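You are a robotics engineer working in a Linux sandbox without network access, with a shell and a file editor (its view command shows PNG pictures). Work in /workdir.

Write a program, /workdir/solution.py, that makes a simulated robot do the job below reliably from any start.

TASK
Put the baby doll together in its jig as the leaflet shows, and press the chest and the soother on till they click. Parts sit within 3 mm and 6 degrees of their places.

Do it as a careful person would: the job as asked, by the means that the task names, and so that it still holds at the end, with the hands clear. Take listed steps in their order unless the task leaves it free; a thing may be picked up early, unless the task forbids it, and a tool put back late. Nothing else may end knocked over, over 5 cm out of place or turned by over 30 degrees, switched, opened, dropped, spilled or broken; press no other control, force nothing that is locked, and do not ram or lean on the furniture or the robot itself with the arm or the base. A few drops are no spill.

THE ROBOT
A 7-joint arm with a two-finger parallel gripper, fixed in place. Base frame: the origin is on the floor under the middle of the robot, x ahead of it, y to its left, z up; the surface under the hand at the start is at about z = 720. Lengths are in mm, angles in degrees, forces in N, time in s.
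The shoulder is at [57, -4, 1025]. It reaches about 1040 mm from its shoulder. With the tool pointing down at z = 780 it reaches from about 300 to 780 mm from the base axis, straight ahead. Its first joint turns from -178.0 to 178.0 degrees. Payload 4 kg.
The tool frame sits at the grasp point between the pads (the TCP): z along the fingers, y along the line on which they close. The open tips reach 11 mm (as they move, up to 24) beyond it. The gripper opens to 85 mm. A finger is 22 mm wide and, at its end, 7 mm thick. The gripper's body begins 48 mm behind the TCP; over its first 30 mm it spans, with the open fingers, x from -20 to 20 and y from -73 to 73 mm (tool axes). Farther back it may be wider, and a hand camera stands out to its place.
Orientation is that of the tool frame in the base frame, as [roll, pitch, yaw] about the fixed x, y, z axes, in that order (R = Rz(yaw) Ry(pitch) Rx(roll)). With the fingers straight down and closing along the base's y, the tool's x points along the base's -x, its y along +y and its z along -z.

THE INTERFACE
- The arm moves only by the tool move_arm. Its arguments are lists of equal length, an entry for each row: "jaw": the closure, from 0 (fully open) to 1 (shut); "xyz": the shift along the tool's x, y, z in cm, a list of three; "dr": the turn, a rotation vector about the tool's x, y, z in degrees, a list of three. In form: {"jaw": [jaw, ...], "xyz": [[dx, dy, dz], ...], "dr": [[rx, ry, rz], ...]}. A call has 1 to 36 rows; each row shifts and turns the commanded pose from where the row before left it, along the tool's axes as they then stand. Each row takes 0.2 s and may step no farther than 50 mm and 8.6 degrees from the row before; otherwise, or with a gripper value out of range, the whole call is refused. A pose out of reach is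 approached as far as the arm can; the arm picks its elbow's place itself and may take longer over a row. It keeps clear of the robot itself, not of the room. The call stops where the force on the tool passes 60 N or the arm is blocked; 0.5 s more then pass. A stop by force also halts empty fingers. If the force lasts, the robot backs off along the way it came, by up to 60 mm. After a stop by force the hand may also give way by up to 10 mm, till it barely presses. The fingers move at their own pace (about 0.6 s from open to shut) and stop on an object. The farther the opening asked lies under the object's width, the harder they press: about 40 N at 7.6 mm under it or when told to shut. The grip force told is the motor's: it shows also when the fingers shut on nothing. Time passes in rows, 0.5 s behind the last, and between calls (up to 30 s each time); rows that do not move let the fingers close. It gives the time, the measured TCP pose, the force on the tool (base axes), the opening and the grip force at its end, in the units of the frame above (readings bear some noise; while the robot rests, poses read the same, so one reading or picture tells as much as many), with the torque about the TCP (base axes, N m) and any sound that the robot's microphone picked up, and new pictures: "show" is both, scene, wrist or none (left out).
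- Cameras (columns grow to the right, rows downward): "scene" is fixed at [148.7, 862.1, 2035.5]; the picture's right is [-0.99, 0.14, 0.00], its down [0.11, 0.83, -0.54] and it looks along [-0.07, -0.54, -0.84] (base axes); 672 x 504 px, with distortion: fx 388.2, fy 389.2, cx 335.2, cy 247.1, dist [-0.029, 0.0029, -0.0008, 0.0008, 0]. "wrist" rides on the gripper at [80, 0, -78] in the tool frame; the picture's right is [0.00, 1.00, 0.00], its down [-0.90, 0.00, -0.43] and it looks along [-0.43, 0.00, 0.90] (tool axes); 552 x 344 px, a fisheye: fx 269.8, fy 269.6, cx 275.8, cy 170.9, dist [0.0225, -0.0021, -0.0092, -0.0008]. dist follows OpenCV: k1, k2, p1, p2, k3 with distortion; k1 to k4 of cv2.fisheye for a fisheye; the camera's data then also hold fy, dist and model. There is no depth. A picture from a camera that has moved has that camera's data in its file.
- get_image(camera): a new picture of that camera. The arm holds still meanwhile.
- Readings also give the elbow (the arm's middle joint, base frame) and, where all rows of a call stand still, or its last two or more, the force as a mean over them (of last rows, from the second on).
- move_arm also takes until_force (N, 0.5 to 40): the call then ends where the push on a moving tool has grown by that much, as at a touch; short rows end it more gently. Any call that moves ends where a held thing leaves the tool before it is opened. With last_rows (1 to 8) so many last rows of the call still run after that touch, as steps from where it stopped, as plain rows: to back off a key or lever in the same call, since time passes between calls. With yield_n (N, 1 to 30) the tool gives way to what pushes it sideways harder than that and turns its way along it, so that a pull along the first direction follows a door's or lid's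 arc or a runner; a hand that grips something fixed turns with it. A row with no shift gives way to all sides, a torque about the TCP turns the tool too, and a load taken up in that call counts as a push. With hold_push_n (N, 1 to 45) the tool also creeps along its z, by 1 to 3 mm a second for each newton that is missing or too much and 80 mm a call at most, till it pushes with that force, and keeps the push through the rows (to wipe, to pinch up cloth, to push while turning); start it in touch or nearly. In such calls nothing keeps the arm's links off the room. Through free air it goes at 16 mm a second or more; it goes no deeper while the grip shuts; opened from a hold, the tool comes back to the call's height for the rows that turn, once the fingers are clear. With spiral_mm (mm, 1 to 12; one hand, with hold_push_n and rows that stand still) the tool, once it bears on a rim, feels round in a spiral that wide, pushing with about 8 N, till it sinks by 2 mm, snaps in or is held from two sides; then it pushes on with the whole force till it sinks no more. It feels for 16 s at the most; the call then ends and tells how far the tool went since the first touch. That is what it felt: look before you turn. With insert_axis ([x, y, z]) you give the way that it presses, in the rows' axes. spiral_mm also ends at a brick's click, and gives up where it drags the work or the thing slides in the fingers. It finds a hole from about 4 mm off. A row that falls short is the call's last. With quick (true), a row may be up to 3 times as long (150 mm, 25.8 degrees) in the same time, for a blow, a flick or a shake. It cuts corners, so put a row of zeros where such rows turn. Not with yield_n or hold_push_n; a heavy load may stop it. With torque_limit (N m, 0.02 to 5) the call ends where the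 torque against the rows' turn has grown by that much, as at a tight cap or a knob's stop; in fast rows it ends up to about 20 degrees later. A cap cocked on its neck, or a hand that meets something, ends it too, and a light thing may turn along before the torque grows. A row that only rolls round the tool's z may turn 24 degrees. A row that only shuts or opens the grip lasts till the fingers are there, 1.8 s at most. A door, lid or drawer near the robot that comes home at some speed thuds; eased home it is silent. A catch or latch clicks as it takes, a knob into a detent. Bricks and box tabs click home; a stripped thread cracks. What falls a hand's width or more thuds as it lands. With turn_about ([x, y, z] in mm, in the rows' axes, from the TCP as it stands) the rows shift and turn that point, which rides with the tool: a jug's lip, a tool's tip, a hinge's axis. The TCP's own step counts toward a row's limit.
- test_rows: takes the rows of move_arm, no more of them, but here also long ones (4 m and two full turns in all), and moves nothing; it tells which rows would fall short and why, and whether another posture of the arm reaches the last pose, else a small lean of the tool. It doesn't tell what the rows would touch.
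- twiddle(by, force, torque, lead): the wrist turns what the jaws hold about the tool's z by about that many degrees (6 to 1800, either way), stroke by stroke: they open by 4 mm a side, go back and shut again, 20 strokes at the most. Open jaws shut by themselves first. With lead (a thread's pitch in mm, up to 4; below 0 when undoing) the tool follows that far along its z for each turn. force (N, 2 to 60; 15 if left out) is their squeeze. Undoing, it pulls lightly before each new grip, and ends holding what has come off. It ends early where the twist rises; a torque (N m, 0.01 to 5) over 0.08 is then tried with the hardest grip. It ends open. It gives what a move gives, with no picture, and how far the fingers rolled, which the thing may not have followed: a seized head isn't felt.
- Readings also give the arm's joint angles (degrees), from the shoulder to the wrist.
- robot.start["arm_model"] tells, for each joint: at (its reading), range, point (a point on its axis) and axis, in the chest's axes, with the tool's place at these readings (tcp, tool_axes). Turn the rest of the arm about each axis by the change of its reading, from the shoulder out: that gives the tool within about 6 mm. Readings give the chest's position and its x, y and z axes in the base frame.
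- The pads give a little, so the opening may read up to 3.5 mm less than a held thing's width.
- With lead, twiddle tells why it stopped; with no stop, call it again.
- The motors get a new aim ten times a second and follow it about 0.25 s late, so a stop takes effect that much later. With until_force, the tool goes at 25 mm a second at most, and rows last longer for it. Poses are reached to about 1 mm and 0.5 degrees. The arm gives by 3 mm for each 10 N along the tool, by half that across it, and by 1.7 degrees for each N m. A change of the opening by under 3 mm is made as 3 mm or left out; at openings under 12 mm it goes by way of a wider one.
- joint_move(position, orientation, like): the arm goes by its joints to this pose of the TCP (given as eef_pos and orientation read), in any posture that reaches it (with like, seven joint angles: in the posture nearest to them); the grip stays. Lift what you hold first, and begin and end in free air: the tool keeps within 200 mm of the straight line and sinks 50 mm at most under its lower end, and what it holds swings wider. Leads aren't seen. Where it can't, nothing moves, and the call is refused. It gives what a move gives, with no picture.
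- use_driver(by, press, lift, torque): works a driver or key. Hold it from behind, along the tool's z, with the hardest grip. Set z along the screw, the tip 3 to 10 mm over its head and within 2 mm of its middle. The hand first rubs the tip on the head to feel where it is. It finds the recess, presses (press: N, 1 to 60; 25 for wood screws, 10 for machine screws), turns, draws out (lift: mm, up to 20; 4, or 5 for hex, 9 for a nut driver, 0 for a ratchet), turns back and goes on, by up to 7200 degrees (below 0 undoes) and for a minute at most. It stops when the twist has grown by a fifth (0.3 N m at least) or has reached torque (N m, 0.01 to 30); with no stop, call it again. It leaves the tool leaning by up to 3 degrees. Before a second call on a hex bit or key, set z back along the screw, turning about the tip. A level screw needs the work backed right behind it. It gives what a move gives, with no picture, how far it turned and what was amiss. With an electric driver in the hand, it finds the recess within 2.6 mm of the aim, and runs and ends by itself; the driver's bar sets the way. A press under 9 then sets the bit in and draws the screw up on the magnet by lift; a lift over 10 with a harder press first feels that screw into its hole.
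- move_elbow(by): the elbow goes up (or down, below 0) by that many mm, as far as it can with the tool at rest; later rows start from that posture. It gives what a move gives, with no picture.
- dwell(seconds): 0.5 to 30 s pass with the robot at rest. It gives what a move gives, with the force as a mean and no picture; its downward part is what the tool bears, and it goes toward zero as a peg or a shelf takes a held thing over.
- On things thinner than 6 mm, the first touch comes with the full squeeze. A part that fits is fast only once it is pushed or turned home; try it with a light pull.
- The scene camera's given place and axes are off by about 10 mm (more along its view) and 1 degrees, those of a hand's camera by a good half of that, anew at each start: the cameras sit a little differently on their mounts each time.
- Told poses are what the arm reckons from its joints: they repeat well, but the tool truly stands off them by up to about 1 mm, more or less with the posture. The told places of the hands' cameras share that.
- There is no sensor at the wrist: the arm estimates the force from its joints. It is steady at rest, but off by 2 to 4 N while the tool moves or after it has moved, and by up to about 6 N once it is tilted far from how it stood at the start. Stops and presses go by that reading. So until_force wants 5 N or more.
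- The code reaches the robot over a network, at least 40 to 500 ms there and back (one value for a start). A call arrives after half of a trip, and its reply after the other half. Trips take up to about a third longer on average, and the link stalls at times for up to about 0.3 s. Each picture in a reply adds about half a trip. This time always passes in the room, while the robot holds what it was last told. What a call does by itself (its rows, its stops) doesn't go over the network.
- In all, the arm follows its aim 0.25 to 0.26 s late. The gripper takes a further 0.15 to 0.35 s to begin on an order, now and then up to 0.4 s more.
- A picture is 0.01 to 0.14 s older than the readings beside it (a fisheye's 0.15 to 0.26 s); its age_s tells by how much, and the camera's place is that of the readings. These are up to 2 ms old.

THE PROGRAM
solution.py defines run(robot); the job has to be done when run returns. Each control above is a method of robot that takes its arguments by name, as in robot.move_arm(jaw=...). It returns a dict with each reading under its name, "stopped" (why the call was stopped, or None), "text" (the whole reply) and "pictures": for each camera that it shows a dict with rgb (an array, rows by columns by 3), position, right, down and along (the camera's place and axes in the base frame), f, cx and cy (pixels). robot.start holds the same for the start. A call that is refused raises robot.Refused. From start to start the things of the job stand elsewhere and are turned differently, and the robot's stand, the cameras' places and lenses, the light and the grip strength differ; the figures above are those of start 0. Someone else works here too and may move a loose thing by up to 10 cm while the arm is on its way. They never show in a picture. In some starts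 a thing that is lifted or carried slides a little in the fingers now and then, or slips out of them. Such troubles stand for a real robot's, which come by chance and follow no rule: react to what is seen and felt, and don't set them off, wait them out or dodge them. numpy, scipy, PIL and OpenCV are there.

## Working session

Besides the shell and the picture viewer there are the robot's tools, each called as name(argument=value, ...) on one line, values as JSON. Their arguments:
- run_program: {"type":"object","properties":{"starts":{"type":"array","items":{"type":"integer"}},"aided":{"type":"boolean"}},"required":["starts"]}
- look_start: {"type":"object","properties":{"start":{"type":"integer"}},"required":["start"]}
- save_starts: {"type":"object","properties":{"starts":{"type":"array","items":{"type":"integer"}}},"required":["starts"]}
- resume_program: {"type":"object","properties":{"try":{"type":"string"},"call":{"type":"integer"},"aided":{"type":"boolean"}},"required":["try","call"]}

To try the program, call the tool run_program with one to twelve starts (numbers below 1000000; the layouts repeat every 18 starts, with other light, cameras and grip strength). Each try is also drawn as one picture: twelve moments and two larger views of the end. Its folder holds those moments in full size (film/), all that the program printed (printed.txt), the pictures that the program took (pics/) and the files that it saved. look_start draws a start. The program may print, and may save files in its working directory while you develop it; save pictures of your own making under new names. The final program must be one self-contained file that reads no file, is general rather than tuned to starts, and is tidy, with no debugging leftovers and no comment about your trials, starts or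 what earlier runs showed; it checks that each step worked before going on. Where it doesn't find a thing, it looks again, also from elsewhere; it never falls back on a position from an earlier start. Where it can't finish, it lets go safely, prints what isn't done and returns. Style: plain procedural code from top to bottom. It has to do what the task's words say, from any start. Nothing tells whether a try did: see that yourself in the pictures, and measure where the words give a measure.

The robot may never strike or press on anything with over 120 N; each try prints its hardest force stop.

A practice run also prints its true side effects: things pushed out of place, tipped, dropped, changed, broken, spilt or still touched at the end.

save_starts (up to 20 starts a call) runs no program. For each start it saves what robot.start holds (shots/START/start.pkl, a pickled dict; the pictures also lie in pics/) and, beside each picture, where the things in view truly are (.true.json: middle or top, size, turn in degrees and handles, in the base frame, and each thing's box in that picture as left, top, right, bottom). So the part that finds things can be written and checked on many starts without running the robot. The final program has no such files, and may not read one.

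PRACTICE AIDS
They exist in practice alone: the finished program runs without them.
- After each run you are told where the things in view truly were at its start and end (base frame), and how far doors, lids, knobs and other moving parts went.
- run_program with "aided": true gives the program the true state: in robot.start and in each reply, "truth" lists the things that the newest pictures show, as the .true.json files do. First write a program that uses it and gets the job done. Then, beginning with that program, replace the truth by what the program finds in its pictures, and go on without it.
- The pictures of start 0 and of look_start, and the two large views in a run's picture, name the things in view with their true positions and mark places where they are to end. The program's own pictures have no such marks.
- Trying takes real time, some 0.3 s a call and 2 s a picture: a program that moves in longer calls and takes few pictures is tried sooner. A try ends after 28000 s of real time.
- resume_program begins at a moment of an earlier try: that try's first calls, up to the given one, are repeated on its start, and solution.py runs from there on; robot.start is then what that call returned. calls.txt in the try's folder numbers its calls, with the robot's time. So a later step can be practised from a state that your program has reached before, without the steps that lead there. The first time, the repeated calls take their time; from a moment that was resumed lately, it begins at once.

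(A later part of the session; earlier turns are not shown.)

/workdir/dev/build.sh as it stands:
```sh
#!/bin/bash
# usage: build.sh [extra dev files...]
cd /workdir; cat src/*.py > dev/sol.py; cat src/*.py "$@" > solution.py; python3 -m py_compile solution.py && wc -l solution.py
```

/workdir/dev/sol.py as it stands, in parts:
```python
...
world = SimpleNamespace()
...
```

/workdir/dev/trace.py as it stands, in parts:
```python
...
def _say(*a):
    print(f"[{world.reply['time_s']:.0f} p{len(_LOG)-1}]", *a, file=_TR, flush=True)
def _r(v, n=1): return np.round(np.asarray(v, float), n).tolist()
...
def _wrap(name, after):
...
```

run_program(starts=[132,133,134,135,136,137,138,139,140], aided=false)

```text
start 132: the program ran to its end; ended at 862 s after 416 calls; force stops 0; side effects: none; picture: runs/027_start132/film.png
truly, at the start (base frame, mm): doll back middle [563.0, 486.0, 732.0], turned 44.0 degrees; right doll leg middle [494.0, -65.0, 736.0], turned -52.0 degrees; right doll arm middle [778.0, 294.0, 729.0], turned -150.0 degrees; left doll leg middle [637.0, -76.0, 736.0], turned -110.0 degrees; left doll arm middle [533.0, 244.0, 729.0], turned 157.0 degrees; doll head middle [408.0, 320.0, 750.0], turned 30.0 degrees; steel weight middle [676.0, 217.0, 745.0], turned 133.0 degrees; steel weight middle [781.0, 215.0, 733.0], turned 69.0 degrees; voice drum middle [573.0, -100.0, 733.0], turned 13.0 degrees; doll chest middle [696.0, 394.0, 728.0], turned 17.0 degrees
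truly, at the end (base frame, mm): doll back middle [659.0, 193.0, 745.0], turned -90.0 degrees; right doll leg middle [639.0, 118.0, 752.0], turned -90.0 degrees; right doll arm middle [611.0, 229.0, 748.0], turned -89.0 degrees; left doll leg middle [678.0, 118.0, 752.0], turned -91.0 degrees; left doll arm middle [706.0, 229.0, 748.0], turned -90.0 degrees; doll head middle [658.0, 260.0, 756.0], turned -90.0 degrees; doll chest middle [659.0, 193.0, 760.0], turned -90.0 degrees; soother middle [658.0, 248.0, 786.0], turned 133.0 degrees; leaflet middle [927.0, 185.0, 853.0], turned -90.0 degrees; parts holder middle [738.0, -45.0, 726.0], turned -90.0 degrees; headboard middle [648.0, -195.0, 773.0], turned -90.0 degrees; footboard middle [648.0, -245.0, 773.0], turned -90.0 degrees
The doll is together; the chest and the soother have clicked.

start 133: the program ran to its end; ended at 1566 s after 692 calls; force stops 0; side effects: none; picture: runs/027_start133/film.png
truly, at the start (base frame, mm): doll back middle [388.0, 96.0, 732.0], turned -72.0 degrees; right doll leg middle [472.0, -137.0, 736.0], turned -130.0 degrees; right doll arm middle [496.0, 109.0, 729.0], turned -71.0 degrees; left doll leg middle [651.0, -182.0, 736.0], turned -117.0 degrees; left doll arm middle [677.0, 247.0, 729.0], turned -69.0 degrees; doll head middle [577.0, 262.0, 750.0], turned 6.0 degrees; steel weight middle [606.0, -22.0, 738.0], turned -94.0 degrees; steel weight middle [697.0, -293.0, 733.0], turned 135.0 degrees; voice drum middle [794.0, -332.0, 733.0], turned 59.0 degrees; doll chest middle [742.0, 399.0, 728.0], turned 64.0 degrees; soother middle [582.0, -161.0, 728.0], turned -54.0 degrees; parts holder middle [738.0, -195.0, 726.0], turned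 -90.0 degrees; leaflet middle [882.0, 87.0, 853.0], turned -91.0 degrees; headboard middle [648.0, -345.0, 773.0], turned -90.0 degrees
truly, at the end (base frame, mm): doll back middle [658.0, 42.0, 745.0], turned -90.0 degrees; right doll leg middle [638.0, -32.0, 752.0], turned -90.0 degrees; right doll arm middle [610.0, 78.0, 748.0], turned -88.0 degrees; left doll leg middle [677.0, -32.0, 752.0], turned -91.0 degrees; left doll arm middle [705.0, 79.0, 748.0], turned -90.0 degrees; doll head middle [659.0, 109.0, 756.0], turned -90.0 degrees; doll chest middle [658.0, 42.0, 760.0], turned -90.0 degrees; soother middle [659.0, 98.0, 786.0], turned -55.0 degrees; leaflet middle [882.0, 87.0, 853.0], turned -91.0 degrees; parts holder middle [738.0, -195.0, 726.0], turned -90.0 degrees; headboard middle [648.0, -345.0, 773.0], turned -90.0 degrees; footboard middle [648.0, -395.0, 773.0], turned -90.0 degrees
The fingers have missed the back.
The weight has slipped out of the fingers.
The weight has slipped out of the fingers.
The weight has slipped out of the fingers.
The doll is together; the chest and the soother have clicked.

start 134: the program ran to its end; ended at 1042 s after 464 calls; force stops 0; side effects: none; picture: runs/027_start134/film.png
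truly, at the start (base frame, mm): doll back middle [589.0, 155.0, 732.0], turned 51.0 degrees; right doll leg middle [553.0, -250.0, 736.0], turned -67.0 degrees; right doll arm middle [723.0, 173.0, 729.0], turned 175.0 degrees; left doll leg middle [657.0, -333.0, 736.0], turned -77.0 degrees; left doll arm middle [771.0, 63.0, 729.0], turned 174.0 degrees; doll head middle [741.0, 252.0, 750.0], turned -176.0 degrees; steel weight middle [651.0, 2.0, 740.0], turned -94.0 degrees; steel weight middle [470.0, -151.0, 733.0], turned 138.0 degrees; voice drum middle [739.0, -129.0, 738.0], turned 155.0 degrees; doll chest middle [491.0, -16.0, 728.0], turned 169.0 degrees; soother middle [583.0, -86.0, 734.0], turned 109.0 degrees
truly, at the end (base frame, mm): doll back middle [658.0, -57.0, 745.0], turned -91.0 degrees; right doll leg middle [637.0, -132.0, 752.0], turned -90.0 degrees; right doll arm middle [611.0, -21.0, 748.0], turned -88.0 degrees; left doll leg middle [676.0, -132.0, 752.0], turned -91.0 degrees; left doll arm middle [706.0, -21.0, 748.0], turned -90.0 degrees; doll head middle [659.0, 10.0, 756.0], turned -90.0 degrees; doll chest middle [658.0, -57.0, 760.0], turned -91.0 degrees; soother middle [659.0, -2.0, 786.0], turned 153.0 degrees; leaflet middle [922.0, -32.0, 853.0], turned -91.0 degrees; parts holder middle [738.0, -295.0, 726.0], turned -90.0 degrees; headboard middle [648.0, -445.0, 773.0], turned -90.0 degrees; footboard middle [648.0, -495.0, 773.0], turned -90.0 degrees
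The fingers have missed the weight.
The doll is together; the chest and the soother have clicked.

start 135: the program ran to its end; ended at 699 s after 346 calls; force stops 0; side effects: none; picture: runs/027_start135/film.png
truly, at the start (base frame, mm): doll back middle [532.0, 381.0, 732.0], turned 34.0 degrees; right doll leg middle [457.0, -170.0, 736.0], turned 16.0 degrees; right doll arm middle [741.0, 324.0, 729.0], turned 85.0 degrees; left doll leg middle [615.0, -142.0, 736.0], turned -64.0 degrees; left doll arm middle [550.0, 64.0, 729.0], turned 114.0 degrees; doll head middle [502.0, -24.0, 750.0], turned -10.0 degrees; steel weight middle [478.0, 65.0, 733.0], turned 104.0 degrees; voice drum middle [780.0, 85.0, 733.0], turned 126.0 degrees; doll chest middle [405.0, 173.0, 728.0], turned 31.0 degrees; soother middle [589.0, 6.0, 734.0], turned 93.0 degrees
truly, at the end (base frame, mm): doll back middle [659.0, 93.0, 745.0], turned -90.0 degrees; right doll leg middle [638.0, 18.0, 752.0], turned -91.0 degrees; right doll arm middle [610.0, 129.0, 748.0], turned -88.0 degrees; left doll leg middle [677.0, 18.0, 752.0], turned -91.0 degrees; left doll arm middle [706.0, 129.0, 748.0], turned -91.0 degrees; doll head middle [658.0, 161.0, 756.0], turned -89.0 degrees; doll chest middle [659.0, 93.0, 760.0], turned -90.0 degrees; soother middle [658.0, 150.0, 786.0], turned 63.0 degrees; leaflet middle [929.0, 61.0, 853.0], turned -90.0 degrees; parts holder middle [738.0, -145.0, 726.0], turned -90.0 degrees; headboard middle [648.0, -295.0, 773.0], turned -90.0 degrees; footboard middle [648.0, -345.0, 773.0], turned -90.0 degrees
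The doll is together; the chest and the soother have clicked.

start 136: the program ran to its end; ended at 881 s after 404 calls; force stops 0; side effects: none; picture: runs/027_start136/film.png
truly, at the start (base frame, mm): doll back middle [488.0, 346.0, 732.0], turned -21.0 degrees; right doll leg middle [458.0, -126.0, 736.0], turned 49.0 degrees; right doll arm middle [535.0, 125.0, 729.0], turned -161.0 degrees; left doll leg middle [626.0, -235.0, 736.0], turned -101.0 degrees; left doll arm middle [713.0, 267.0, 729.0], turned 143.0 degrees; doll head middle [603.0, 273.0, 750.0], turned 70.0 degrees; steel weight middle [535.0, 11.0, 733.0], turned 21.0 degrees; steel weight middle [724.0, 20.0, 738.0], turned 56.0 degrees; voice drum middle [723.0, -59.0, 738.0], turned -8.0 degrees; doll chest middle [833.0, 297.0, 728.0], turned 90.0 degrees; soother middle [584.0, -5.0, 734.0], turned 99.0 degrees; parts holder middle [738.0, -195.0, 726.0], turned -90.0 degrees; headboard middle [648.0, -345.0, 773.0], turned -90.0 degrees; footboard middle [648.0, -395.0, 773.0], turned -90.0 degrees; leaflet middle [931.0, -16.0, 853.0], turned -91.0 degrees
truly, at the end (base frame, mm): doll back middle [658.0, 42.0, 745.0], turned -90.0 degrees; right doll leg middle [639.0, -33.0, 752.0], turned -90.0 degrees; right doll arm middle [610.0, 79.0, 748.0], turned -90.0 degrees; left doll leg middle [678.0, -32.0, 752.0], turned -89.0 degrees; left doll arm middle [705.0, 79.0, 748.0], turned -90.0 degrees; doll head middle [658.0, 110.0, 756.0], turned -90.0 degrees; doll chest middle [658.0, 42.0, 760.0], turned -90.0 degrees; soother middle [658.0, 98.0, 786.0], turned 114.0 degrees; parts holder middle [738.0, -195.0, 726.0], turned -90.0 degrees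; leaflet middle [931.0, -16.0, 853.0], turned -91.0 degrees; headboard middle [648.0, -345.0, 773.0], turned -90.0 degrees; footboard middle [648.0, -395.0, 773.0], turned -90.0 degrees
The fingers have missed the left arm.
The doll is together; the chest and the soother have clicked.

start 137: the program ran to its end; ended at 1013 s after 546 calls; force stops 0; side effects: none; picture: runs/027_start137/film.png
truly, at the start (base frame, mm): doll back middle [414.0, 201.0, 732.0], turned -121.0 degrees; right doll leg middle [449.0, -68.0, 736.0], turned -30.0 degrees; right doll arm middle [512.0, 37.0, 729.0], turned 171.0 degrees; left doll leg middle [619.0, -183.0, 736.0], turned -108.0 degrees; left doll arm middle [769.0, 154.0, 729.0], turned -21.0 degrees; doll head middle [562.0, 372.0, 750.0], turned -117.0 degrees; steel weight middle [774.0, 5.0, 733.0], turned 13.0 degrees; voice drum middle [687.0, -78.0, 733.0], turned 3.0 degrees; doll chest middle [656.0, 278.0, 728.0], turned 95.0 degrees; leaflet middle [927.0, 159.0, 853.0], turned -90.0 degrees
truly, at the end (base frame, mm): doll back middle [561.0, 193.0, 736.0], turned -64.0 degrees; right doll leg middle [564.0, 116.0, 741.0], turned -79.0 degrees; right doll arm middle [503.0, 205.0, 732.0], turned -57.0 degrees; left doll leg middle [604.0, 132.0, 751.0], turned -56.0 degrees; left doll arm middle [584.0, 248.0, 735.0], turned -62.0 degrees; doll head middle [524.0, 249.0, 748.0], turned -61.0 degrees; steel weight middle [577.0, 184.0, 743.0], turned -120.0 degrees; doll chest middle [554.0, 190.0, 758.0], turned -71.0 degrees; soother middle [483.0, 157.0, 728.0], turned 25.0 degrees; leaflet middle [927.0, 159.0, 853.0], turned -90.0 degrees; parts holder middle [738.0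, -145.0, 726.0], turned -90.0 degrees
The soother cannot go where it was meant to, and is set down.
Not done: not in place: soother.

start 138: the program ran to its end; ended at 1158 s after 498 calls; force stops 0; side effects: none; picture: runs/027_start138/film.png
truly, at the start (base frame, mm): doll back middle [496.0, 416.0, 732.0], turned -33.0 degrees; right doll leg middle [432.0, 10.0, 736.0], turned -43.0 degrees; right doll arm middle [743.0, 326.0, 729.0], turned -61.0 degrees; left doll leg middle [582.0, -64.0, 736.0], turned -107.0 degrees; left doll arm middle [518.0, 305.0, 729.0], turned 61.0 degrees; doll head middle [556.0, 102.0, 750.0], turned 83.0 degrees; steel weight middle [535.0, 174.0, 733.0], turned 10.0 degrees; steel weight middle [668.0, -30.0, 733.0], turned -93.0 degrees; voice drum middle [637.0, 203.0, 739.0], turned 74.0 degrees; doll chest middle [798.0, 481.0, 728.0], turned 138.0 degrees
truly, at the end (base frame, mm): doll back middle [658.0, 143.0, 745.0], turned -90.0 degrees; right doll leg middle [639.0, 70.0, 752.0], turned -90.0 degrees; right doll arm middle [610.0, 179.0, 748.0], turned -89.0 degrees; left doll leg middle [677.0, 68.0, 752.0], turned -91.0 degrees; left doll arm middle [704.0, 180.0, 748.0], turned -91.0 degrees; doll head middle [657.0, 211.0, 756.0], turned -89.0 degrees; doll chest middle [658.0, 143.0, 760.0], turned -89.0 degrees; soother middle [657.0, 199.0, 786.0], turned 147.0 degrees; leaflet middle [919.0, 170.0, 853.0], turned -92.0 degrees; parts holder middle [738.0, -95.0, 726.0], turned -90.0 degrees
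The left leg has slipped out of the fingers.
The doll is together; the chest and the soother have clicked.

start 139: the program ran to its end; ended at 993 s after 464 calls; force stops 0; side effects: none; picture: runs/027_start139/film.png
truly, at the start (base frame, mm): doll back middle [873.0, 245.0, 732.0], turned -176.0 degrees; right doll leg middle [485.0, -160.0, 736.0], turned 102.0 degrees; right doll arm middle [443.0, 139.0, 729.0], turned -35.0 degrees; left doll leg middle [607.0, -281.0, 736.0], turned -124.0 degrees; left doll arm middle [574.0, 234.0, 729.0], turned 118.0 degrees; doll head middle [534.0, -2.0, 750.0], turned -31.0 degrees; steel weight middle [587.0, -200.0, 733.0], turned 107.0 degrees; steel weight middle [637.0, -367.0, 733.0], turned 118.0 degrees; voice drum middle [579.0, -102.0, 738.0], turned 22.0 degrees; doll chest middle [685.0, 160.0, 728.0], turned 64.0 degrees; soother middle [794.0, -349.0, 728.0], turned 168.0 degrees; headboard middle [648.0, -445.0, 773.0], turned -90.0 degrees; parts holder middle [738.0, -295.0, 726.0], turned -90.0 degrees; footboard middle [648.0, -495.0, 773.0], turned -90.0 degrees; spindle middle [618.0, -545.0, 767.0], turned -90.0 degrees; peg holder middle [648.0, -516.0, 728.0], turned -90.0 degrees
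truly, at the end (base frame, mm): doll back middle [658.0, -57.0, 745.0], turned -90.0 degrees; right doll leg middle [638.0, -131.0, 752.0], turned -90.0 degrees; right doll arm middle [611.0, -21.0, 748.0], turned -89.0 degrees; left doll leg middle [677.0, -132.0, 752.0], turned -90.0 degrees; left doll arm middle [707.0, -21.0, 748.0], turned -91.0 degrees; doll head middle [659.0, 11.0, 756.0], turned -90.0 degrees; doll chest middle [658.0, -57.0, 760.0], turned -90.0 degrees; soother middle [659.0, 0.0, 786.0], turned -102.0 degrees; leaflet middle [912.0, -62.0, 853.0], turned -95.0 degrees; parts holder middle [738.0, -295.0, 726.0], turned -90.0 degrees
The soother cannot go where it was meant to, and is set down.
The doll is together; the chest and the soother have clicked.

start 140: the program ran to its end; ended at 1105 s after 458 calls; force stops 0; side effects: none; picture: runs/027_start140/film.png
truly, at the start (base frame, mm): doll back middle [561.0, 430.0, 732.0], turned 79.0 degrees; right doll leg middle [580.0, -75.0, 736.0], turned 121.0 degrees; right doll arm middle [511.0, 152.0, 729.0], turned -125.0 degrees; left doll leg middle [699.0, -31.0, 736.0], turned -98.0 degrees; left doll arm middle [562.0, 304.0, 729.0], turned -38.0 degrees; doll head middle [659.0, 385.0, 750.0], turned 96.0 degrees; steel weight middle [852.0, -138.0, 728.0], turned 90.0 degrees; steel weight middle [530.0, 64.0, 733.0], turned -148.0 degrees; voice drum middle [757.0, -75.0, 733.0], turned -126.0 degrees; doll chest middle [869.0, 434.0, 728.0], turned -100.0 degrees; soother middle [758.0, 183.0, 734.0], turned 18.0 degrees
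truly, at the end (base frame, mm): doll back middle [709.0, 193.0, 745.0], turned -90.0 degrees; right doll leg middle [689.0, 118.0, 752.0], turned -90.0 degrees; right doll arm middle [661.0, 229.0, 748.0], turned -90.0 degrees; left doll leg middle [728.0, 118.0, 752.0], turned -90.0 degrees; left doll arm middle [756.0, 229.0, 748.0], turned -91.0 degrees; doll head middle [709.0, 260.0, 756.0], turned -90.0 degrees; doll chest middle [709.0, 193.0, 760.0], turned -90.0 degrees; soother middle [709.0, 249.0, 786.0], turned 18.0 degrees; leaflet middle [972.0, 88.0, 853.0], turned -93.0 degrees; parts holder middle [794.0, -56.0, 726.0], turned -87.0 degrees; headboard middle [698.0, -195.0, 773.0], turned -90.0 degrees; footboard middle [698.0, -245.0, 773.0], turned -90.0 degrees
The doll is together; the chest and the soother have clicked.
```

```bash
cd /workdir && ls runs/027_start137/pics | grep wrist.png | tail -42 | tr '\n' ' '; echo; sed -n 400,546p runs/027_start137/calls.txt | awk '{printf "%s:%s ", $1,$2}'; cat > dev/sheet.py <<'E'
import sys,cv2,numpy as np
run=sys.argv[1]; T=[]
for k in sys.argv[2:]:
    im=cv2.imread(f'/workdir/runs/{run}/pics/{int(k):03d}_wrist.png'); im=cv2.resize(im,(460,287))
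    cv2.putText(im,k,(5,20),0,0.7,(0,255,255),2); T.append(im)
while len(T)%3: T.append(T[0]*0)
cv2.imwrite('/workdir/v.png',np.vstack([np.hstack(T[i:i+3]) for i in range(0,len(T),3)]))
E
```

```text
264_wrist.png 272_wrist.png 280_wrist.png 282_wrist.png 285_wrist.png 287_wrist.png 289_wrist.png 291_wrist.png 294_wrist.png 302_wrist.png 310_wrist.png 312_wrist.png 314_wrist.png 317_wrist.png 319_wrist.png 321_wrist.png 325_wrist.png 333_wrist.png 341_wrist.png 343_wrist.png 345_wrist.png 347_wrist.png 349_wrist.png 352_wrist.png 355_wrist.png 362_wrist.png 371_wrist.png 373_wrist.png 385_wrist.png 387_wrist.png 389_wrist.png 391_wrist.png 394_wrist.png 396_wrist.png 399_wrist.png 406_wrist.png 573_wrist.png 587_wrist.png 589_wrist.png 591_wrist.png 594_wrist.png 596_wrist.png 
400:810.9 401:815.1 402:816.1 403:817.1 404:818.2 405:819.2 406:820.2 407:821.2 408:822.2 409:823.2 410:824.2 411:825.3 412:826.3 413:828.1 414:829.1 415:830.7 416:831.8 417:835.6 418:836.6 419:837.6 420:838.6 421:839.6 422:840.6 423:841.6 424:842.7 425:843.7 426:844.7 427:845.7 428:846.7 429:848.5 430:849.6 431:851.4 432:852.4 433:856.8 434:857.8 435:858.8 436:859.8 437:860.8 438:861.9 439:862.9 440:863.9 441:864.9 442:865.9 443:866.9 444:868.0 445:869.0 446:870.0 447:872.0 448:873.0 449:874.6 450:875.7 451:879.5 452:880.5 453:881.5 454:882.5 455:883.6 456:884.6 457:885.6 458:886.6 459:887.6 460:888.7 461:889.7 462:891.3 463:892.3 464:893.9 465:895.0 466:898.8 467:899.9 468:900.9 469:901.9 470:902.9 471:904.0 472:905.0 473:906.0 474:907.0 475:908.0 476:909.1 477:910.1 478:911.1 479:912.1 480:913.1 481:915.4 482:916.4 483:918.0 484:919.0 485:922.9 486:923.9 487:924.9 488:925.9 489:927.0 490:928.0 491:929.0 492:930.0 493:931.0 494:932.0 495:933.0 496:934.1 497:935.1 498:936.1 499:937.1 500:938.1 501:940.3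 502:941.4 503:943.2 504:944.2 505:948.0 506:949.1 507:950.3 508:951.3 509:952.3 510:953.3 511:954.3 512:955.4 513:956.4 514:957.4 515:958.4 516:959.4 517:960.4 518:961.4 519:962.5 520:964.7 521:965.7 522:967.3 523:968.1 524:969.5 525:972.9 526:973.7 527:975.9 528:976.7 529:979.7 530:980.5 531:982.3 532:983.7 533:985.3 534:986.7 535:987.9 536:991.9 537:992.7 538:995.8 539:996.6 540:1000.0 541:1000.8 542:1007.4 543:1008.2 544:1010.7 545:1011.6 546:1012.5 
```

View /workdir/runs/027_start137/film.png

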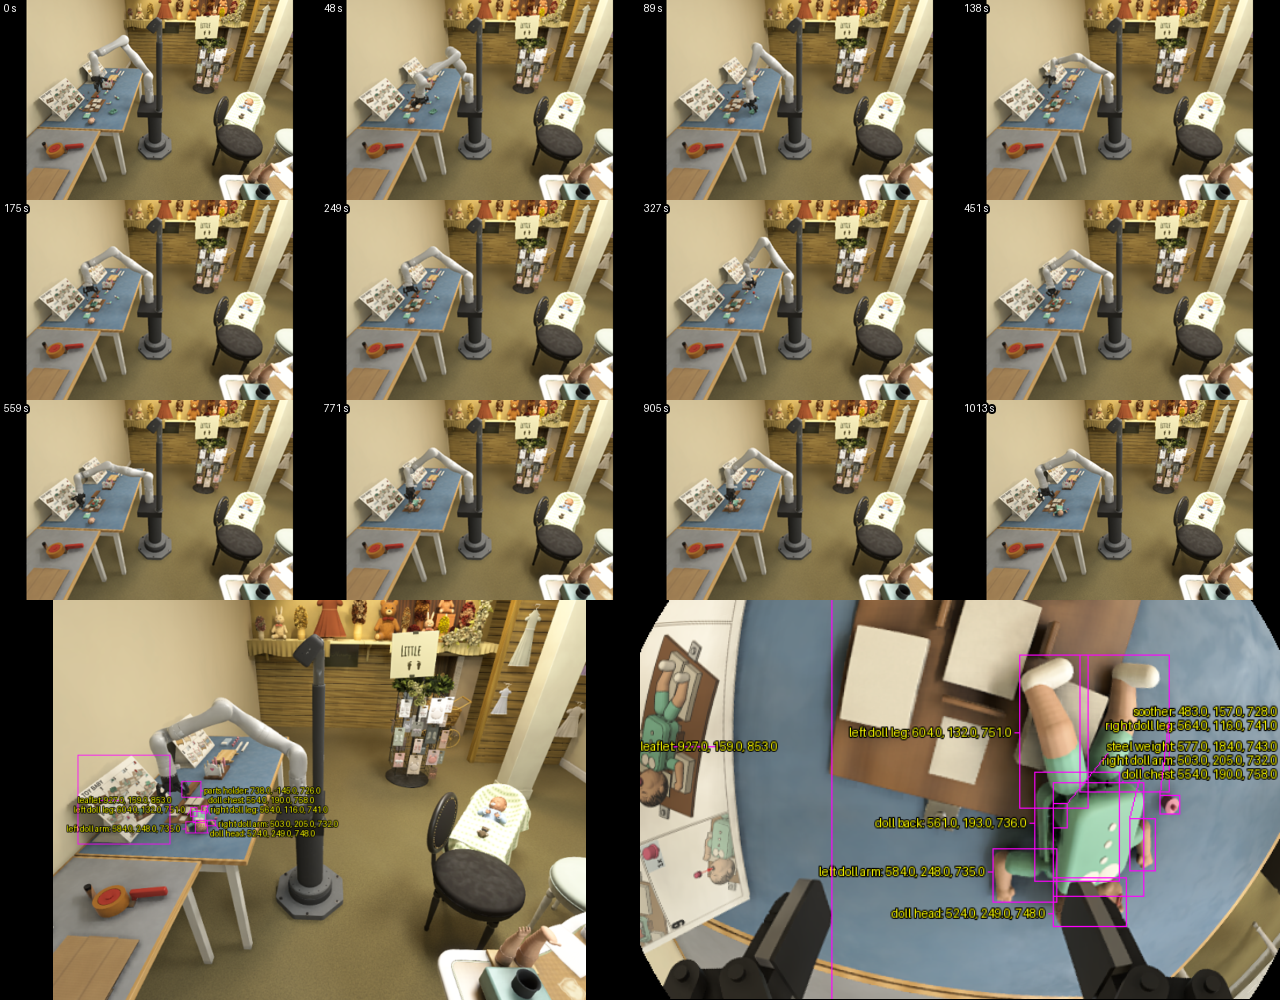

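```bash
cd /workdir && python3 dev/sheet.py 027_start137 389 391 394 396 399 406 573 587 589; sed -n 355,400p runs/027_start137/calls.txt | awk '{printf "%s:%s ", $1,$2}'; for k in 399 406 573; do cat runs/027_start137/pics/${k}_wrist.json | cut -c1-170; echo; done
```

```text
355:749.1 356:752.3 357:754.1 358:760.1 359:760.9 360:761.7 361:762.7 362:763.9 363:764.9 364:768.2 365:769.2 366:770.3 367:771.3 368:772.3 369:773.3 370:774.3 371:775.3 372:776.4 373:777.4 374:778.4 375:779.4 376:780.4 377:781.4 378:782.5 379:783.5 380:784.5 381:785.5 382:787.8 383:788.8 384:790.4 385:791.6 386:795.5 387:796.5 388:797.5 389:798.5 390:799.6 391:800.6 392:801.6 393:802.6 394:803.6 395:804.6 396:805.6 397:807.3 398:808.3 399:809.9 400:810.9 {"position": [760.5, -181.3, 845.2], "right": [-0.5026, 0.8645, 0.0053], "down": [0.564, 0.3232, 0.7598], "along": [0.6551, 0.3849, -0.6501], "f": 269.8, "cx": 275.8, "cy

{"position": [660.4, 39.0, 873.9], "right": [-0.9999, -0.0054, 0.0121], "down": [0.0056, 0.6567, 0.7541], "along": [-0.0121, 0.7541, -0.6567], "f": 269.8, "cx": 275.8, "c

{"position": [658.4, 33.9, 876.9], "right": [-1.0, -0.002, 0.0056], "down": [0.0027, 0.6672, 0.7448], "along": [-0.0053, 0.7448, -0.6672], "f": 269.8, "cx": 275.8, "cy": 
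```

View /workdir/v.png

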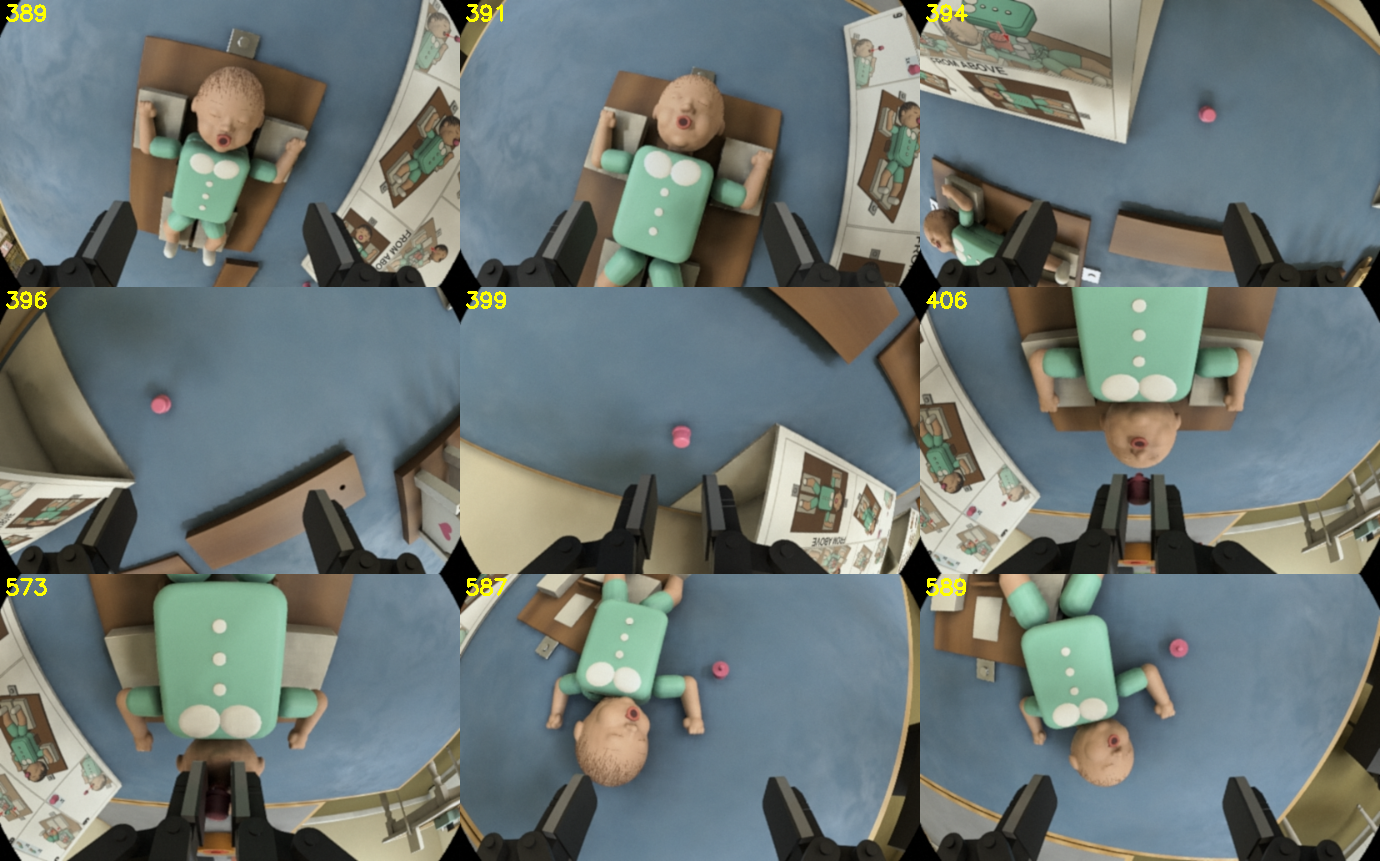

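```bash
cd /workdir && cat dev/rec.py && cat > dev/trace2.py <<'E'


# ---- dev only: every call while the soother is held
def _asend2(r, b, t, path, *a, **k):
    if world.hold and world.hold.part.kind == "soother":
        rp = world.reply
        _say("    call", _tb.extract_stack()[-4].name, "aim", _r(world.aim[:3, 3]), "at", rp["eef_pos"], "F", rp["wrist_force"], "w", rp["width"], rp["grasp_force"], [l for l in rp["text"].splitlines() if "heard" in l], (rp["stopped"] or "")[:40])
_wrap("send", _asend2)
E
dev/build.sh dev/rec.py dev/trace.py dev/trace2.py
```

```text
# ---- dev only: recorder
import pickle as _pk, time as _tm, traceback as _tb
_LOG = []
_keep, _run = keep_picture, run


def keep_picture(reply):
    pic = _keep(reply)
    _LOG.append(dict(rgb=reply["pictures"]["wrist"]["rgb"], tool=pic.tool.copy(), width=pic.width, q=reply["joint angles"], t=reply["time_s"],
                     truth=reply.get("truth"), mount=world.mount.copy(), jig=world.jig.pose.copy(),
                     parts=[(p.kind, p.pose.copy()) for p in world.parts], by=[f.name for f in _tb.extract_stack()[-6:-1]]))
    pic.index = len(_LOG) - 1
    return pic


def run(robot):
    t0 = _tm.process_time()
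    try:
        _run(robot)
    finally:
        print("cpu", round(_tm.process_time() - t0), "sim", world.reply["time_s"], "pics", len(_LOG))
        _pk.dump(dict(log=_LOG, start={k: v for k, v in robot.start.items()}, mount=world.mount, jig=world.jig.pose,
                      parts=[(p.kind, p.pose) for p in world.parts]), open("log.pkl", "wb"))
2169 solution.py
```

run_program(starts=[137,139], aided=true)

```text
start 137: the program ran to its end; ended at 1150 s after 530 calls; force stops 0; side effects: none; picture: runs/028_start137/film.png
truly, at the start (base frame, mm): doll back middle [414.0, 201.0, 732.0], turned -121.0 degrees; right doll leg middle [449.0, -68.0, 736.0], turned -30.0 degrees; right doll arm middle [512.0, 37.0, 729.0], turned 171.0 degrees; left doll leg middle [619.0, -183.0, 736.0], turned -108.0 degrees; left doll arm middle [769.0, 154.0, 729.0], turned -21.0 degrees; doll head middle [562.0, 372.0, 750.0], turned -117.0 degrees; steel weight middle [774.0, 5.0, 733.0], turned 13.0 degrees; voice drum middle [687.0, -78.0, 733.0], turned 3.0 degrees; doll chest middle [656.0, 278.0, 728.0], turned 95.0 degrees; leaflet middle [927.0, 159.0, 853.0], turned -90.0 degrees
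truly, at the end (base frame, mm): doll back middle [658.0, 93.0, 745.0], turned -89.0 degrees; right doll leg middle [639.0, 17.0, 752.0], turned -90.0 degrees; right doll arm middle [610.0, 128.0, 748.0], turned -89.0 degrees; left doll leg middle [678.0, 18.0, 752.0], turned -90.0 degrees; left doll arm middle [705.0, 129.0, 748.0], turned -91.0 degrees; doll head middle [656.0, 160.0, 756.0], turned -89.0 degrees; doll chest middle [658.0, 93.0, 760.0], turned -88.0 degrees; soother middle [656.0, 149.0, 786.0], turned -82.0 degrees; leaflet middle [927.0, 159.0, 853.0], turned -90.0 degrees; parts holder middle [739.0, -146.0, 726.0], turned -89.0 degrees
The weight has slipped out of the fingers.
The fingers have missed the weight.
The doll is together; the chest and the soother have clicked.
cpu 73 sim 1149.6 pics 174

start 139: the program ran to its end; ended at 1003 s after 457 calls; force stops 0; side effects: none; picture: runs/028_start139/film.png
truly, at the start (base frame, mm): doll back middle [873.0, 245.0, 732.0], turned -176.0 degrees; right doll leg middle [485.0, -160.0, 736.0], turned 102.0 degrees; right doll arm middle [443.0, 139.0, 729.0], turned -35.0 degrees; left doll leg middle [607.0, -281.0, 736.0], turned -124.0 degrees; left doll arm middle [574.0, 234.0, 729.0], turned 118.0 degrees; doll head middle [534.0, -2.0, 750.0], turned -31.0 degrees; steel weight middle [587.0, -200.0, 733.0], turned 107.0 degrees; steel weight middle [637.0, -367.0, 733.0], turned 118.0 degrees; voice drum middle [579.0, -102.0, 738.0], turned 22.0 degrees; doll chest middle [685.0, 160.0, 728.0], turned 64.0 degrees; soother middle [794.0, -349.0, 728.0], turned 168.0 degrees; headboard middle [648.0, -445.0, 773.0], turned -90.0 degrees; parts holder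 middle [738.0, -295.0, 726.0], turned -90.0 degrees; footboard middle [648.0, -495.0, 773.0], turned -90.0 degrees; spindle middle [618.0, -545.0, 767.0], turned -90.0 degrees; peg holder middle [648.0, -516.0, 728.0], turned -90.0 degrees
truly, at the end (base frame, mm): doll back middle [658.0, -57.0, 745.0], turned -90.0 degrees; right doll leg middle [638.0, -131.0, 752.0], turned -90.0 degrees; right doll arm middle [610.0, -21.0, 748.0], turned -88.0 degrees; left doll leg middle [678.0, -132.0, 752.0], turned -90.0 degrees; left doll arm middle [706.0, -21.0, 748.0], turned -90.0 degrees; doll head middle [659.0, 10.0, 756.0], turned -90.0 degrees; doll chest middle [658.0, -57.0, 760.0], turned -90.0 degrees; soother middle [659.0, -2.0, 786.0], turned -131.0 degrees; leaflet middle [912.0, -62.0, 853.0], turned -95.0 degrees; parts holder middle [738.0, -295.0, 726.0], turned -90.0 degrees; headboard middle [648.0, -445.0, 773.0], turned -90.0 degrees
The soother cannot go where it was meant to, and is set down.
The doll is together; the chest and the soother have clicked.
cpu 126 sim 1002.9 pics 134
```

```bash
cd /workdir && for r in 028_start137 028_start139; do echo == $r; awk '/DONE chest/{f=1} f' runs/$r/trace.txt | sed -E 's/ \| wrist_force.*position: \[[^]]*\] \| chest axes: \[\[.*\]\]//' | cut -c1-190 | head -70; done
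```

```text
== 028_start137
[1082 p165] DONE chest
[1090 p167]   fit measure_taker head 2 sc 0.84 mv [-0.1, 0.5, 0.6] [-0.6, 0.1, 0.2] ERR [0.0, -0.6, 0.3] yaw 0.0 truetilt 0
[1100 p169]   fit refit soother 2 sc 0.99 mv [-0.1, 0.0, -0.7] [0.2, -0.6, 0.0] ERR [0.1, 0.2, -0.6] yaw  truetilt 0
[1100 p169]   fit set_level soother 2 sc 0.97 mv [0.0, 0.0, -0.0] [0.0, -0.0, 0.0] ERR [0.1, 0.2, 0.1] yaw  truetilt 0
[1100 p169] EXAM soother True level at [877.0, -114.0, 728.0] tilt 0
[1100 p169] PLAN soother doll 1.2s cost 0 pick [871.0, -118.0, 750.0] h-150 t24 grip [7.4, 0.0, 29.6] place [656.0, 143.0, 808.0] h-105 t23 parttilt 1
[1111 p170]   fit still_there soother 1 sc 1.00 mv [0.4, 0.2, 0.0] [0.0, -0.0, -0.0] ERR [0.5, 0.4, 0.1] yaw  truetilt 0
[1118 p170] PICK soother True w 13.2 f 39.7
[1124 p170]     call g aim [655.8, 141.7, 831.7] at [654.7, 141.3, 832.5] F [1.2, 0.5, -1.9] w 13.2 40.1 [] 
[1124 p170]     call carry aim [655.8, 141.7, 831.7] at [654.7, 141.5, 831.5] F [1.7, 1.4, -2.4] w 13.2 40.0 [] 
[1125 p170]     call seat aim [655.8, 141.7, 831.7] at [654.7, 141.5, 831.6] F [1.6, 1.3, -2.4] w 13.2 40.1 [] 
[1126 p170]     call seat aim [655.8, 141.7, 831.7] at [654.7, 141.5, 831.6] F [1.6, 1.3, -2.4] w 13.2 39.4 [] 
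[1126 p171]   fit see_in_hand soother 1 sc 0.79 mv [-0.3, -0.8, -0.3] [0.0, 0.0, 0.0] ERR [0.4, -0.6, -0.6] yaw  truetilt 2
[1126 p171]   fit see_in_hand soother 1 sc 0.94 mv [0.6, 2.1, -2.1] [1.3, -0.3, 0.0] ERR [1.3, 2.3, -2.3] yaw  truetilt 2
[1126 p171]   fit sighted head 1 sc 0.79 mv [-0.4, -1.3, -0.0] [0.0, -0.0, -0.0] ERR [-0.4, -1.9, 0.3] yaw 0.0 truetilt 0
[1127 p171]     call insert aim [656.2, 142.4, 823.0] at [655.6, 142.0, 823.1] F [0.2, 0.0, -2.5] w 13.2 39.7 [] 
[1128 p171]     call lower aim [656.2, 142.4, 818.5] at [656.0, 141.8, 818.3] F [1.5, 1.1, -1.6] w 13.2 39.8 [] 
[1132 p171]   send move STOP stopped in row 15: the force on the tool changed by as much  [] at [657.0, 141.0, 808.0] F [0.4, 0.6, 0.4] w 13.2
[1132 p171]     call lower aim [656.2, 142.4, 807.6] at [656.7, 141.4, 807.6] F [0.4, 0.6, 0.4] w 13.2 38.9 [] stopped in row 15: the force on the tool
[1132 p171]   lower [0.55, -1.04, -0.41] F [0.4, 0.6, 0.4] w 13.2
[1133 p171]     call g aim [655.5, 142.2, 805.6] at [655.9, 141.1, 807.3] F [0.7, 0.9, 1.2] w 13.2 39.9 [] 
[1134 p171]   send push_home STOP  ['heard: snap'] at [656.0, 141.0, 806.0] F [1.3, 1.2, 2.9] w 13.2
[1134 p171]     call g aim [655.5, 142.3, 803.6] at [656.5, 140.9, 806.4] F [1.3, 1.2, 2.9] w 13.2 39.7 ['heard: snap'] 
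[1135 p171]     call push_home aim [656.5, 140.9, 806.4] at [656.2, 140.1, 806.7] F [1.7, 2.0, -2.6] w 13.2 39.8 [] 
[1135 p171] PUSH True [656.2, 140.1, 806.7] [1.7, 2.0, -2.6]
[1136 p171]     call insert aim [656.2, 142.4, 807.5] at [655.5, 141.1, 806.8] F [2.2, 1.0, -3.5] w 13.2 40.2 [] 
[1136 p171] INSERT soother True [-0.73, -1.55, -1.26] ray [0.26, 0.85, -0.45]
[1138 p171]     call let_go aim [656.2, 142.4, 807.5] at [655.7, 141.9, 806.8] F [1.8, 1.6, -3.4] w 19.5 0.1 [] 
[1139 p171]     call let_go aim [654.5, 136.4, 822.2] at [654.6, 136.2, 822.1] F [0.7, 1.9, -1.7] w 19.5 0.1 [] 
[1141 p171]     call let_go aim [650.1, 119.9, 862.8] at [650.3, 119.6, 862.7] F [0.5, 0.3, -3.2] w 19.5 0.1 [] 
[1149 p173]   fit refit soother 2 sc 0.82 mv [-0.9, 0.6, 0.3] [3.1, -0.7, 0.0] ERR [0.3, -0.4, -0.1] yaw  truetilt 0
[1149 p173] EXAM soother True  OFF [0.9, -1.7, -0.9] [0.2, 2.8, -15.0]
[1149 p173] DONE soother
== 028_start139
[878 p116] DONE chest
[885 p118]   fit measure_taker head 2 sc 0.91 mv [0.2, 0.2, 0.3] [-0.2, 0.4, -0.3] ERR [0.5, -0.2, -0.1] yaw -0.4 truetilt 0
[895 p120]   fit refit soother 2 sc 0.99 mv [0.0, -0.0, -0.3] [-0.3, -0.2, -0.0] ERR [-0.3, -0.2, -1.0] yaw  truetilt 0
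[895 p120]   fit set_level soother 2 sc 0.99 mv [-0.1, -0.0, -0.0] [-0.0, -0.0, 0.0] ERR [-0.4, -0.2, -0.1] yaw  truetilt 0
[895 p120] EXAM soother True level at [794.0, -349.0, 728.0] tilt 0
[895 p120] PLAN soother doll 1.3s cost 0 pick [788.0, -349.0, 750.0] h-0 t24 grip [-5.6, 0.0, 30.4] place [657.0, -6.0, 809.0] h75 t24 parttilt 0
[903 p121]   fit still_there soother 1 sc 0.78 mv [0.5, 0.1, -0.0] [0.0, -0.0, -0.0] ERR [0.1, -0.1, -0.1] yaw  truetilt 0
[909 p121] PICK soother True w 12.7 f 31.0
[915 p121]     call g aim [656.9, -5.8, 833.1] at [658.5, -4.6, 832.4] F [0.9, -3.4, -1.5] w 12.7 31.2 [] 
[916 p121]     call carry aim [656.9, -5.8, 833.1] at [658.6, -4.8, 832.4] F [1.3, -3.4, -1.3] w 12.7 30.7 [] 
[917 p121]     call seat aim [656.9, -5.8, 833.1] at [658.6, -4.9, 832.4] F [1.1, -3.3, -1.3] w 12.7 30.9 [] 
[918 p121]     call seat aim [656.9, -5.8, 833.1] at [658.6, -4.9, 832.4] F [1.0, -3.2, -1.4] w 12.7 31.1 [] 
[918 p122]   fit see_in_hand soother 1 sc 0.33 mv [-0.0, 0.7, 0.3] [0.0, 0.0, 0.0] ERR [0.2, 1.3, -0.1] yaw  truetilt 1
[918 p122]   fit see_in_hand soother 1 sc 0.32 mv [-0.5, 0.9, -0.4] [-0.2, 0.1, 0.0] ERR [-0.2, 1.4, -0.7] yaw  truetilt 1
[919 p122]     call advance aim [658.6, -4.9, 832.4] at [658.6, -4.9, 832.4] F [1.2, -3.3, -1.4] w 12.7 30.7 [] 
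[922 p122]     call g aim [597.1, 125.0, 774.5] at [596.9, 124.2, 774.1] F [0.5, -1.7, 2.8] w 12.7 30.5 [] 
[923 p122]     call carry aim [597.1, 125.0, 774.5] at [597.0, 124.3, 774.1] F [0.8, -1.4, 2.7] w 12.7 30.7 [] 
[925 p122]     call lower aim [597.1, 125.0, 761.0] at [597.2, 124.9, 760.6] F [-0.7, -1.2, 1.9] w 12.7 30.3 [] 
[928 p122]   send move STOP stopped in row 14: the force on the tool changed by as much  [] at [597.0, 124.0, 750.0] F [-0.9, -0.9, 1.3] w 12.7
[928 p122]     call lower aim [597.1, 125.0, 750.5] at [597.1, 124.2, 750.5] F [-0.9, -0.9, 1.3] w 12.7 30.6 [] stopped in row 14: the force on the tool
[928 p122]   lower [0.0, -0.77, -0.01] F [-0.9, -0.9, 1.3] w 12.7
[928 p122] SETDOWN soother
[930 p122]     call let_go aim [597.1, 125.0, 750.5] at [597.3, 124.4, 750.5] F [-0.6, -0.9, 1.1] w 18.5 0.1 [] 
[932 p122]     call let_go aim [593.8, 119.3, 765.1] at [593.6, 118.6, 766.1] F [-0.5, -1.8, 0.1] w 18.5 0.0 [] 
[933 p122]     call let_go aim [584.9, 103.8, 805.3] at [584.3, 103.6, 805.8] F [1.0, -0.9, 1.2] w 18.5 0.1 [] 
[933 p122] FORGET soother transfer
[946 p125] SEARCH 130 True True 2s soother True t1 ERR [-0.5, 0.0, 0.2] yaw  truetilt 0
[946 p125]   fit refit soother 3 sc 1.00 mv [0.0, 0.0, 0.0] [0.0, -0.5, 0.0] ERR [-0.4, 0.0, 0.2] yaw  truetilt 0
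[946 p125]   fit set_level soother 3 sc 1.00 mv [0.0, 0.0, 0.0] [-0.0, -0.0, 0.0] ERR [-0.4, 0.0, -0.1] yaw  truetilt 0
[946 p125] EXAM soother True level at [600.0, 129.0, 728.0] tilt 0
[956 p127]   fit measure_taker head 2 sc 0.89 mv [-0.3, 0.3, -0.1] [0.1, -0.3, 0.1] ERR [0.2, 0.2, -0.2] yaw -0.2 truetilt 0
[956 p127] REVIEWED soother
[964 p129]   fit refit soother 2 sc 0.97 mv [0.1, 0.2, 0.4] [-0.6, -1.5, 0.0] ERR [-0.3, 0.2, 0.3] yaw  truetilt 0
[964 p129]   fit set_level soother 2 sc 0.97 mv [-0.1, 0.0, 0.0] [-0.0, -0.0, 0.0] ERR [-0.4, 0.2, -0.1] yaw  truetilt 0
[964 p129] EXAM soother True level at [600.0, 129.0, 728.0] tilt 0
[964 p129] PLAN soother doll 2.8s cost 0 pick [600.0, 129.0, 753.0] h90 t0 grip [0.0, 0.0, 32.7] place [658.0, -0.0, 811.0] h90 t0 parttilt 0
[972 p130]   fit still_there soother 1 sc 1.00 mv [0.0, 0.1, -0.0] [-0.0, -0.0, 0.0] ERR [-0.3, 0.3, -0.1] yaw  truetilt 0
[978 p130] PICK soother True w 12.3 f 31.0
[982 p130]     call g aim [657.9, -0.4, 834.5] at [658.3, -0.9, 833.7] F [0.9, -0.9, 0.5] w 12.3 31.0 [] 
[982 p130]     call carry aim [657.9, -0.4, 834.5] at [658.1, -0.8, 834.1] F [1.3, -0.6, 0.5] w 12.3 30.9 [] 
[983 p130]     call seat aim [657.9, -0.4, 834.5] at [658.1, -0.8, 834.1] F [1.4, -0.8, 0.4] w 12.3 31.1 [] 
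[984 p130]     call seat aim [657.9, -0.4, 834.5] at [658.1, -0.8, 834.1] F [1.4, -0.9, 0.3] w 12.3 31.0 [] 
[984 p131]   fit see_in_hand soother 1 sc 0.74 mv [-0.1, 0.0, -0.0] [-0.0, -0.0, 0.0] ERR [0.1, 0.4, -0.2] yaw  truetilt 1
[984 p131]   fit see_in_hand soother 1 sc 0.79 mv [-0.1, -0.6, -0.7] [-1.2, -0.0, -0.0] ERR [0.1, -0.2, -0.9] yaw  truetilt 1
[984 p131]   fit sighted head 1 sc 0.89 mv [-0.0, 0.0, -0.0] [-0.0, 0.0, 0.0] ERR [0.2, 0.2, -0.2] yaw -0.2 truetilt 0
[985 p131]     call insert aim [658.0, -0.4, 825.5] at [657.6, -0.6, 825.5] F [0.9, -2.8, 1.5] w 12.3 31.1 [] 
[986 p131]     call lower aim [658.0, -0.4, 821.0] at [658.3, -0.8, 821.2] F [1.0, -1.2, 2.2] w 12.3 31.0 [] 
[990 p131]   send move STOP stopped in row 16: the force on the tool changed by as much  ['heard: snap'] at [659.0, -1.0, 809.0] F [-0.5, -0.9, 2.1] w 12.3
[990 p131]     call lower aim [658.0, -0.4, 809.4] at [658.8, -0.9, 809.4] F [-0.5, -0.9, 2.1] w 12.3 31.4 ['heard: snap'] stopped in row 16: the force on the tool
[990 p131]   lower [0.81, -0.51, -1.09] F [-0.5, -0.9, 2.1] w 12.3
[991 p131]     call push_home aim [658.8, -0.9, 809.4] at [658.9, -1.0, 809.5] F [-0.7, -0.7, 1.7] w 12.3 30.6 [] 
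[991 p131] PUSH True [658.9, -1.0, 809.5] [-0.7, -0.7, 1.7]
[992 p131]     call insert aim [658.0, -0.4, 810.0] at [658.2, -1.3, 810.5] F [0.8, -0.7, 1.2] w 12.3 30.9 [] 
[992 p131] INSERT soother True [0.22, -1.06, 0.0] ray [0.01, -0.64, -0.77]
[993 p131]     call let_go aim [658.0, -0.4, 810.0] at [658.2, -1.3, 810.5] F [0.9, -1.1, 1.7] w 18.5 0.0 [] 
[995 p131]     call let_go aim [657.9, -0.3, 826.0] at [658.4, -0.8, 826.6] F [0.8, 0.7, -1.8] w 18.5 0.0 [] 
[996 p131]     call let_go aim [657.7, 0.1, 870.0] at [658.1, 0.1, 870.1] F [3.1, -1.1, -2.2] w 18.5 0.0 [] 
[1002 p133]   fit refit soother 2 sc 0.95 mv [0.3, -0.3, -0.2] [1.5, -0.0, 0.0] ERR [-0.5, 0.6, 0.1] yaw  truetilt 0
[1002 p133] EXAM soother True  OFF [1.3, 0.5, -0.2] [-2.0, 0.0, -179.8]
[1002 p133] DONE soother
```

```bash
cd /workdir && cat > solution.py <<'E'
import numpy as np
from scipy.spatial.transform import Rotation
def show(r):
    print(r["time_s"], r["eef_pos"], r["orientation"], "F", r["wrist_force"], "w", r["width"], r["grasp_force"], [l for l in r["text"].splitlines() if "heard" in l], r["stopped"])
    for t in r.get("truth") or []:
        if t["name"] in ("soother", "doll head"): print("    ", {k: t[k] for k in ("name", "centre", "yaw", "tilt") if k in t})
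def run(robot):
    r = robot.start; show(r)
    show(robot.get_image(camera="wrist"))
    R = Rotation.from_euler("xyz", r["orientation"], degrees=True).as_matrix()
    for k in range(14):
        r = robot.move_arm(jaw=[1, 1], xyz=[(R.T @ [0, 0, -0.2]).tolist(), [0, 0, 0]], dr=[[0, 0, 0]] * 2, show="wrist" if k % 3 == 2 else "none"); show(r)
E
```

```text
(no output)
```

resume_program(try="027_start137", call=364, aided=true)

```text
start 137: the program crashed; ended at 768 s after 1 calls; force stops 0; side effects: kit soother is still touched; picture: runs/029_start137/film.png
truly, at the start (base frame, mm): doll back middle [414.0, 201.0, 732.0], turned -121.0 degrees; right doll leg middle [449.0, -68.0, 736.0], turned -30.0 degrees; right doll arm middle [512.0, 37.0, 729.0], turned 171.0 degrees; left doll leg middle [619.0, -183.0, 736.0], turned -108.0 degrees; left doll arm middle [769.0, 154.0, 729.0], turned -21.0 degrees; doll head middle [562.0, 372.0, 750.0], turned -117.0 degrees; steel weight middle [774.0, 5.0, 733.0], turned 13.0 degrees; voice drum middle [687.0, -78.0, 733.0], turned 3.0 degrees; doll chest middle [656.0, 278.0, 728.0], turned 95.0 degrees; leaflet middle [927.0, 159.0, 853.0], turned -90.0 degrees
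truly, at the end (base frame, mm): doll back middle [659.0, 93.0, 745.0], turned -91.0 degrees; right doll leg middle [639.0, 18.0, 752.0], turned -90.0 degrees; right doll arm middle [611.0, 129.0, 748.0], turned -88.0 degrees; left doll leg middle [678.0, 17.0, 752.0], turned -90.0 degrees; left doll arm middle [707.0, 129.0, 748.0], turned -91.0 degrees; doll head middle [659.0, 160.0, 756.0], turned -90.0 degrees; doll chest middle [659.0, 93.0, 760.0], turned -91.0 degrees; soother middle [659.0, 145.0, 791.0], turned -69.0 degrees; leaflet middle [927.0, 159.0, 853.0], turned -90.0 degrees; parts holder middle [738.0, -145.0, 726.0], turned -90.0 degrees; headboard middle [648.0, -295.0, 773.0], turned -90.0 degrees
768.2 [659.3, 137.5, 812.1] [179.3, 22.6, -90.0] F [1.1, 2.3, -0.7] w 13.2 39.6 [] stopped in row 14: the force on the tool changed by as much as was asked; the commanded pose now lies on the row's line, as far along as the tool got
     {'name': 'doll head', 'centre': [659.0, 160.0, 756.0], 'yaw': -90.0, 'tilt': 1}
Traceback (most recent call last):
  File "solution.py", line 9, in run
    show(robot.get_image(camera="wrist"))
    ~~~~^^^^^^^^^^^^^^^^^^^^^^^^^^^^^^^^^
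  File "solution.py", line 4, in show
    print(r["time_s"], r["eef_pos"], r["orientation"], "F", r["wrist_force"], "w", r["width"], r["grasp_force"], [l for l in r["text"].splitlines() if "heard" in l], r["stopped"])
          ~^^^^^^^^^^
KeyError: 'time_s'
```

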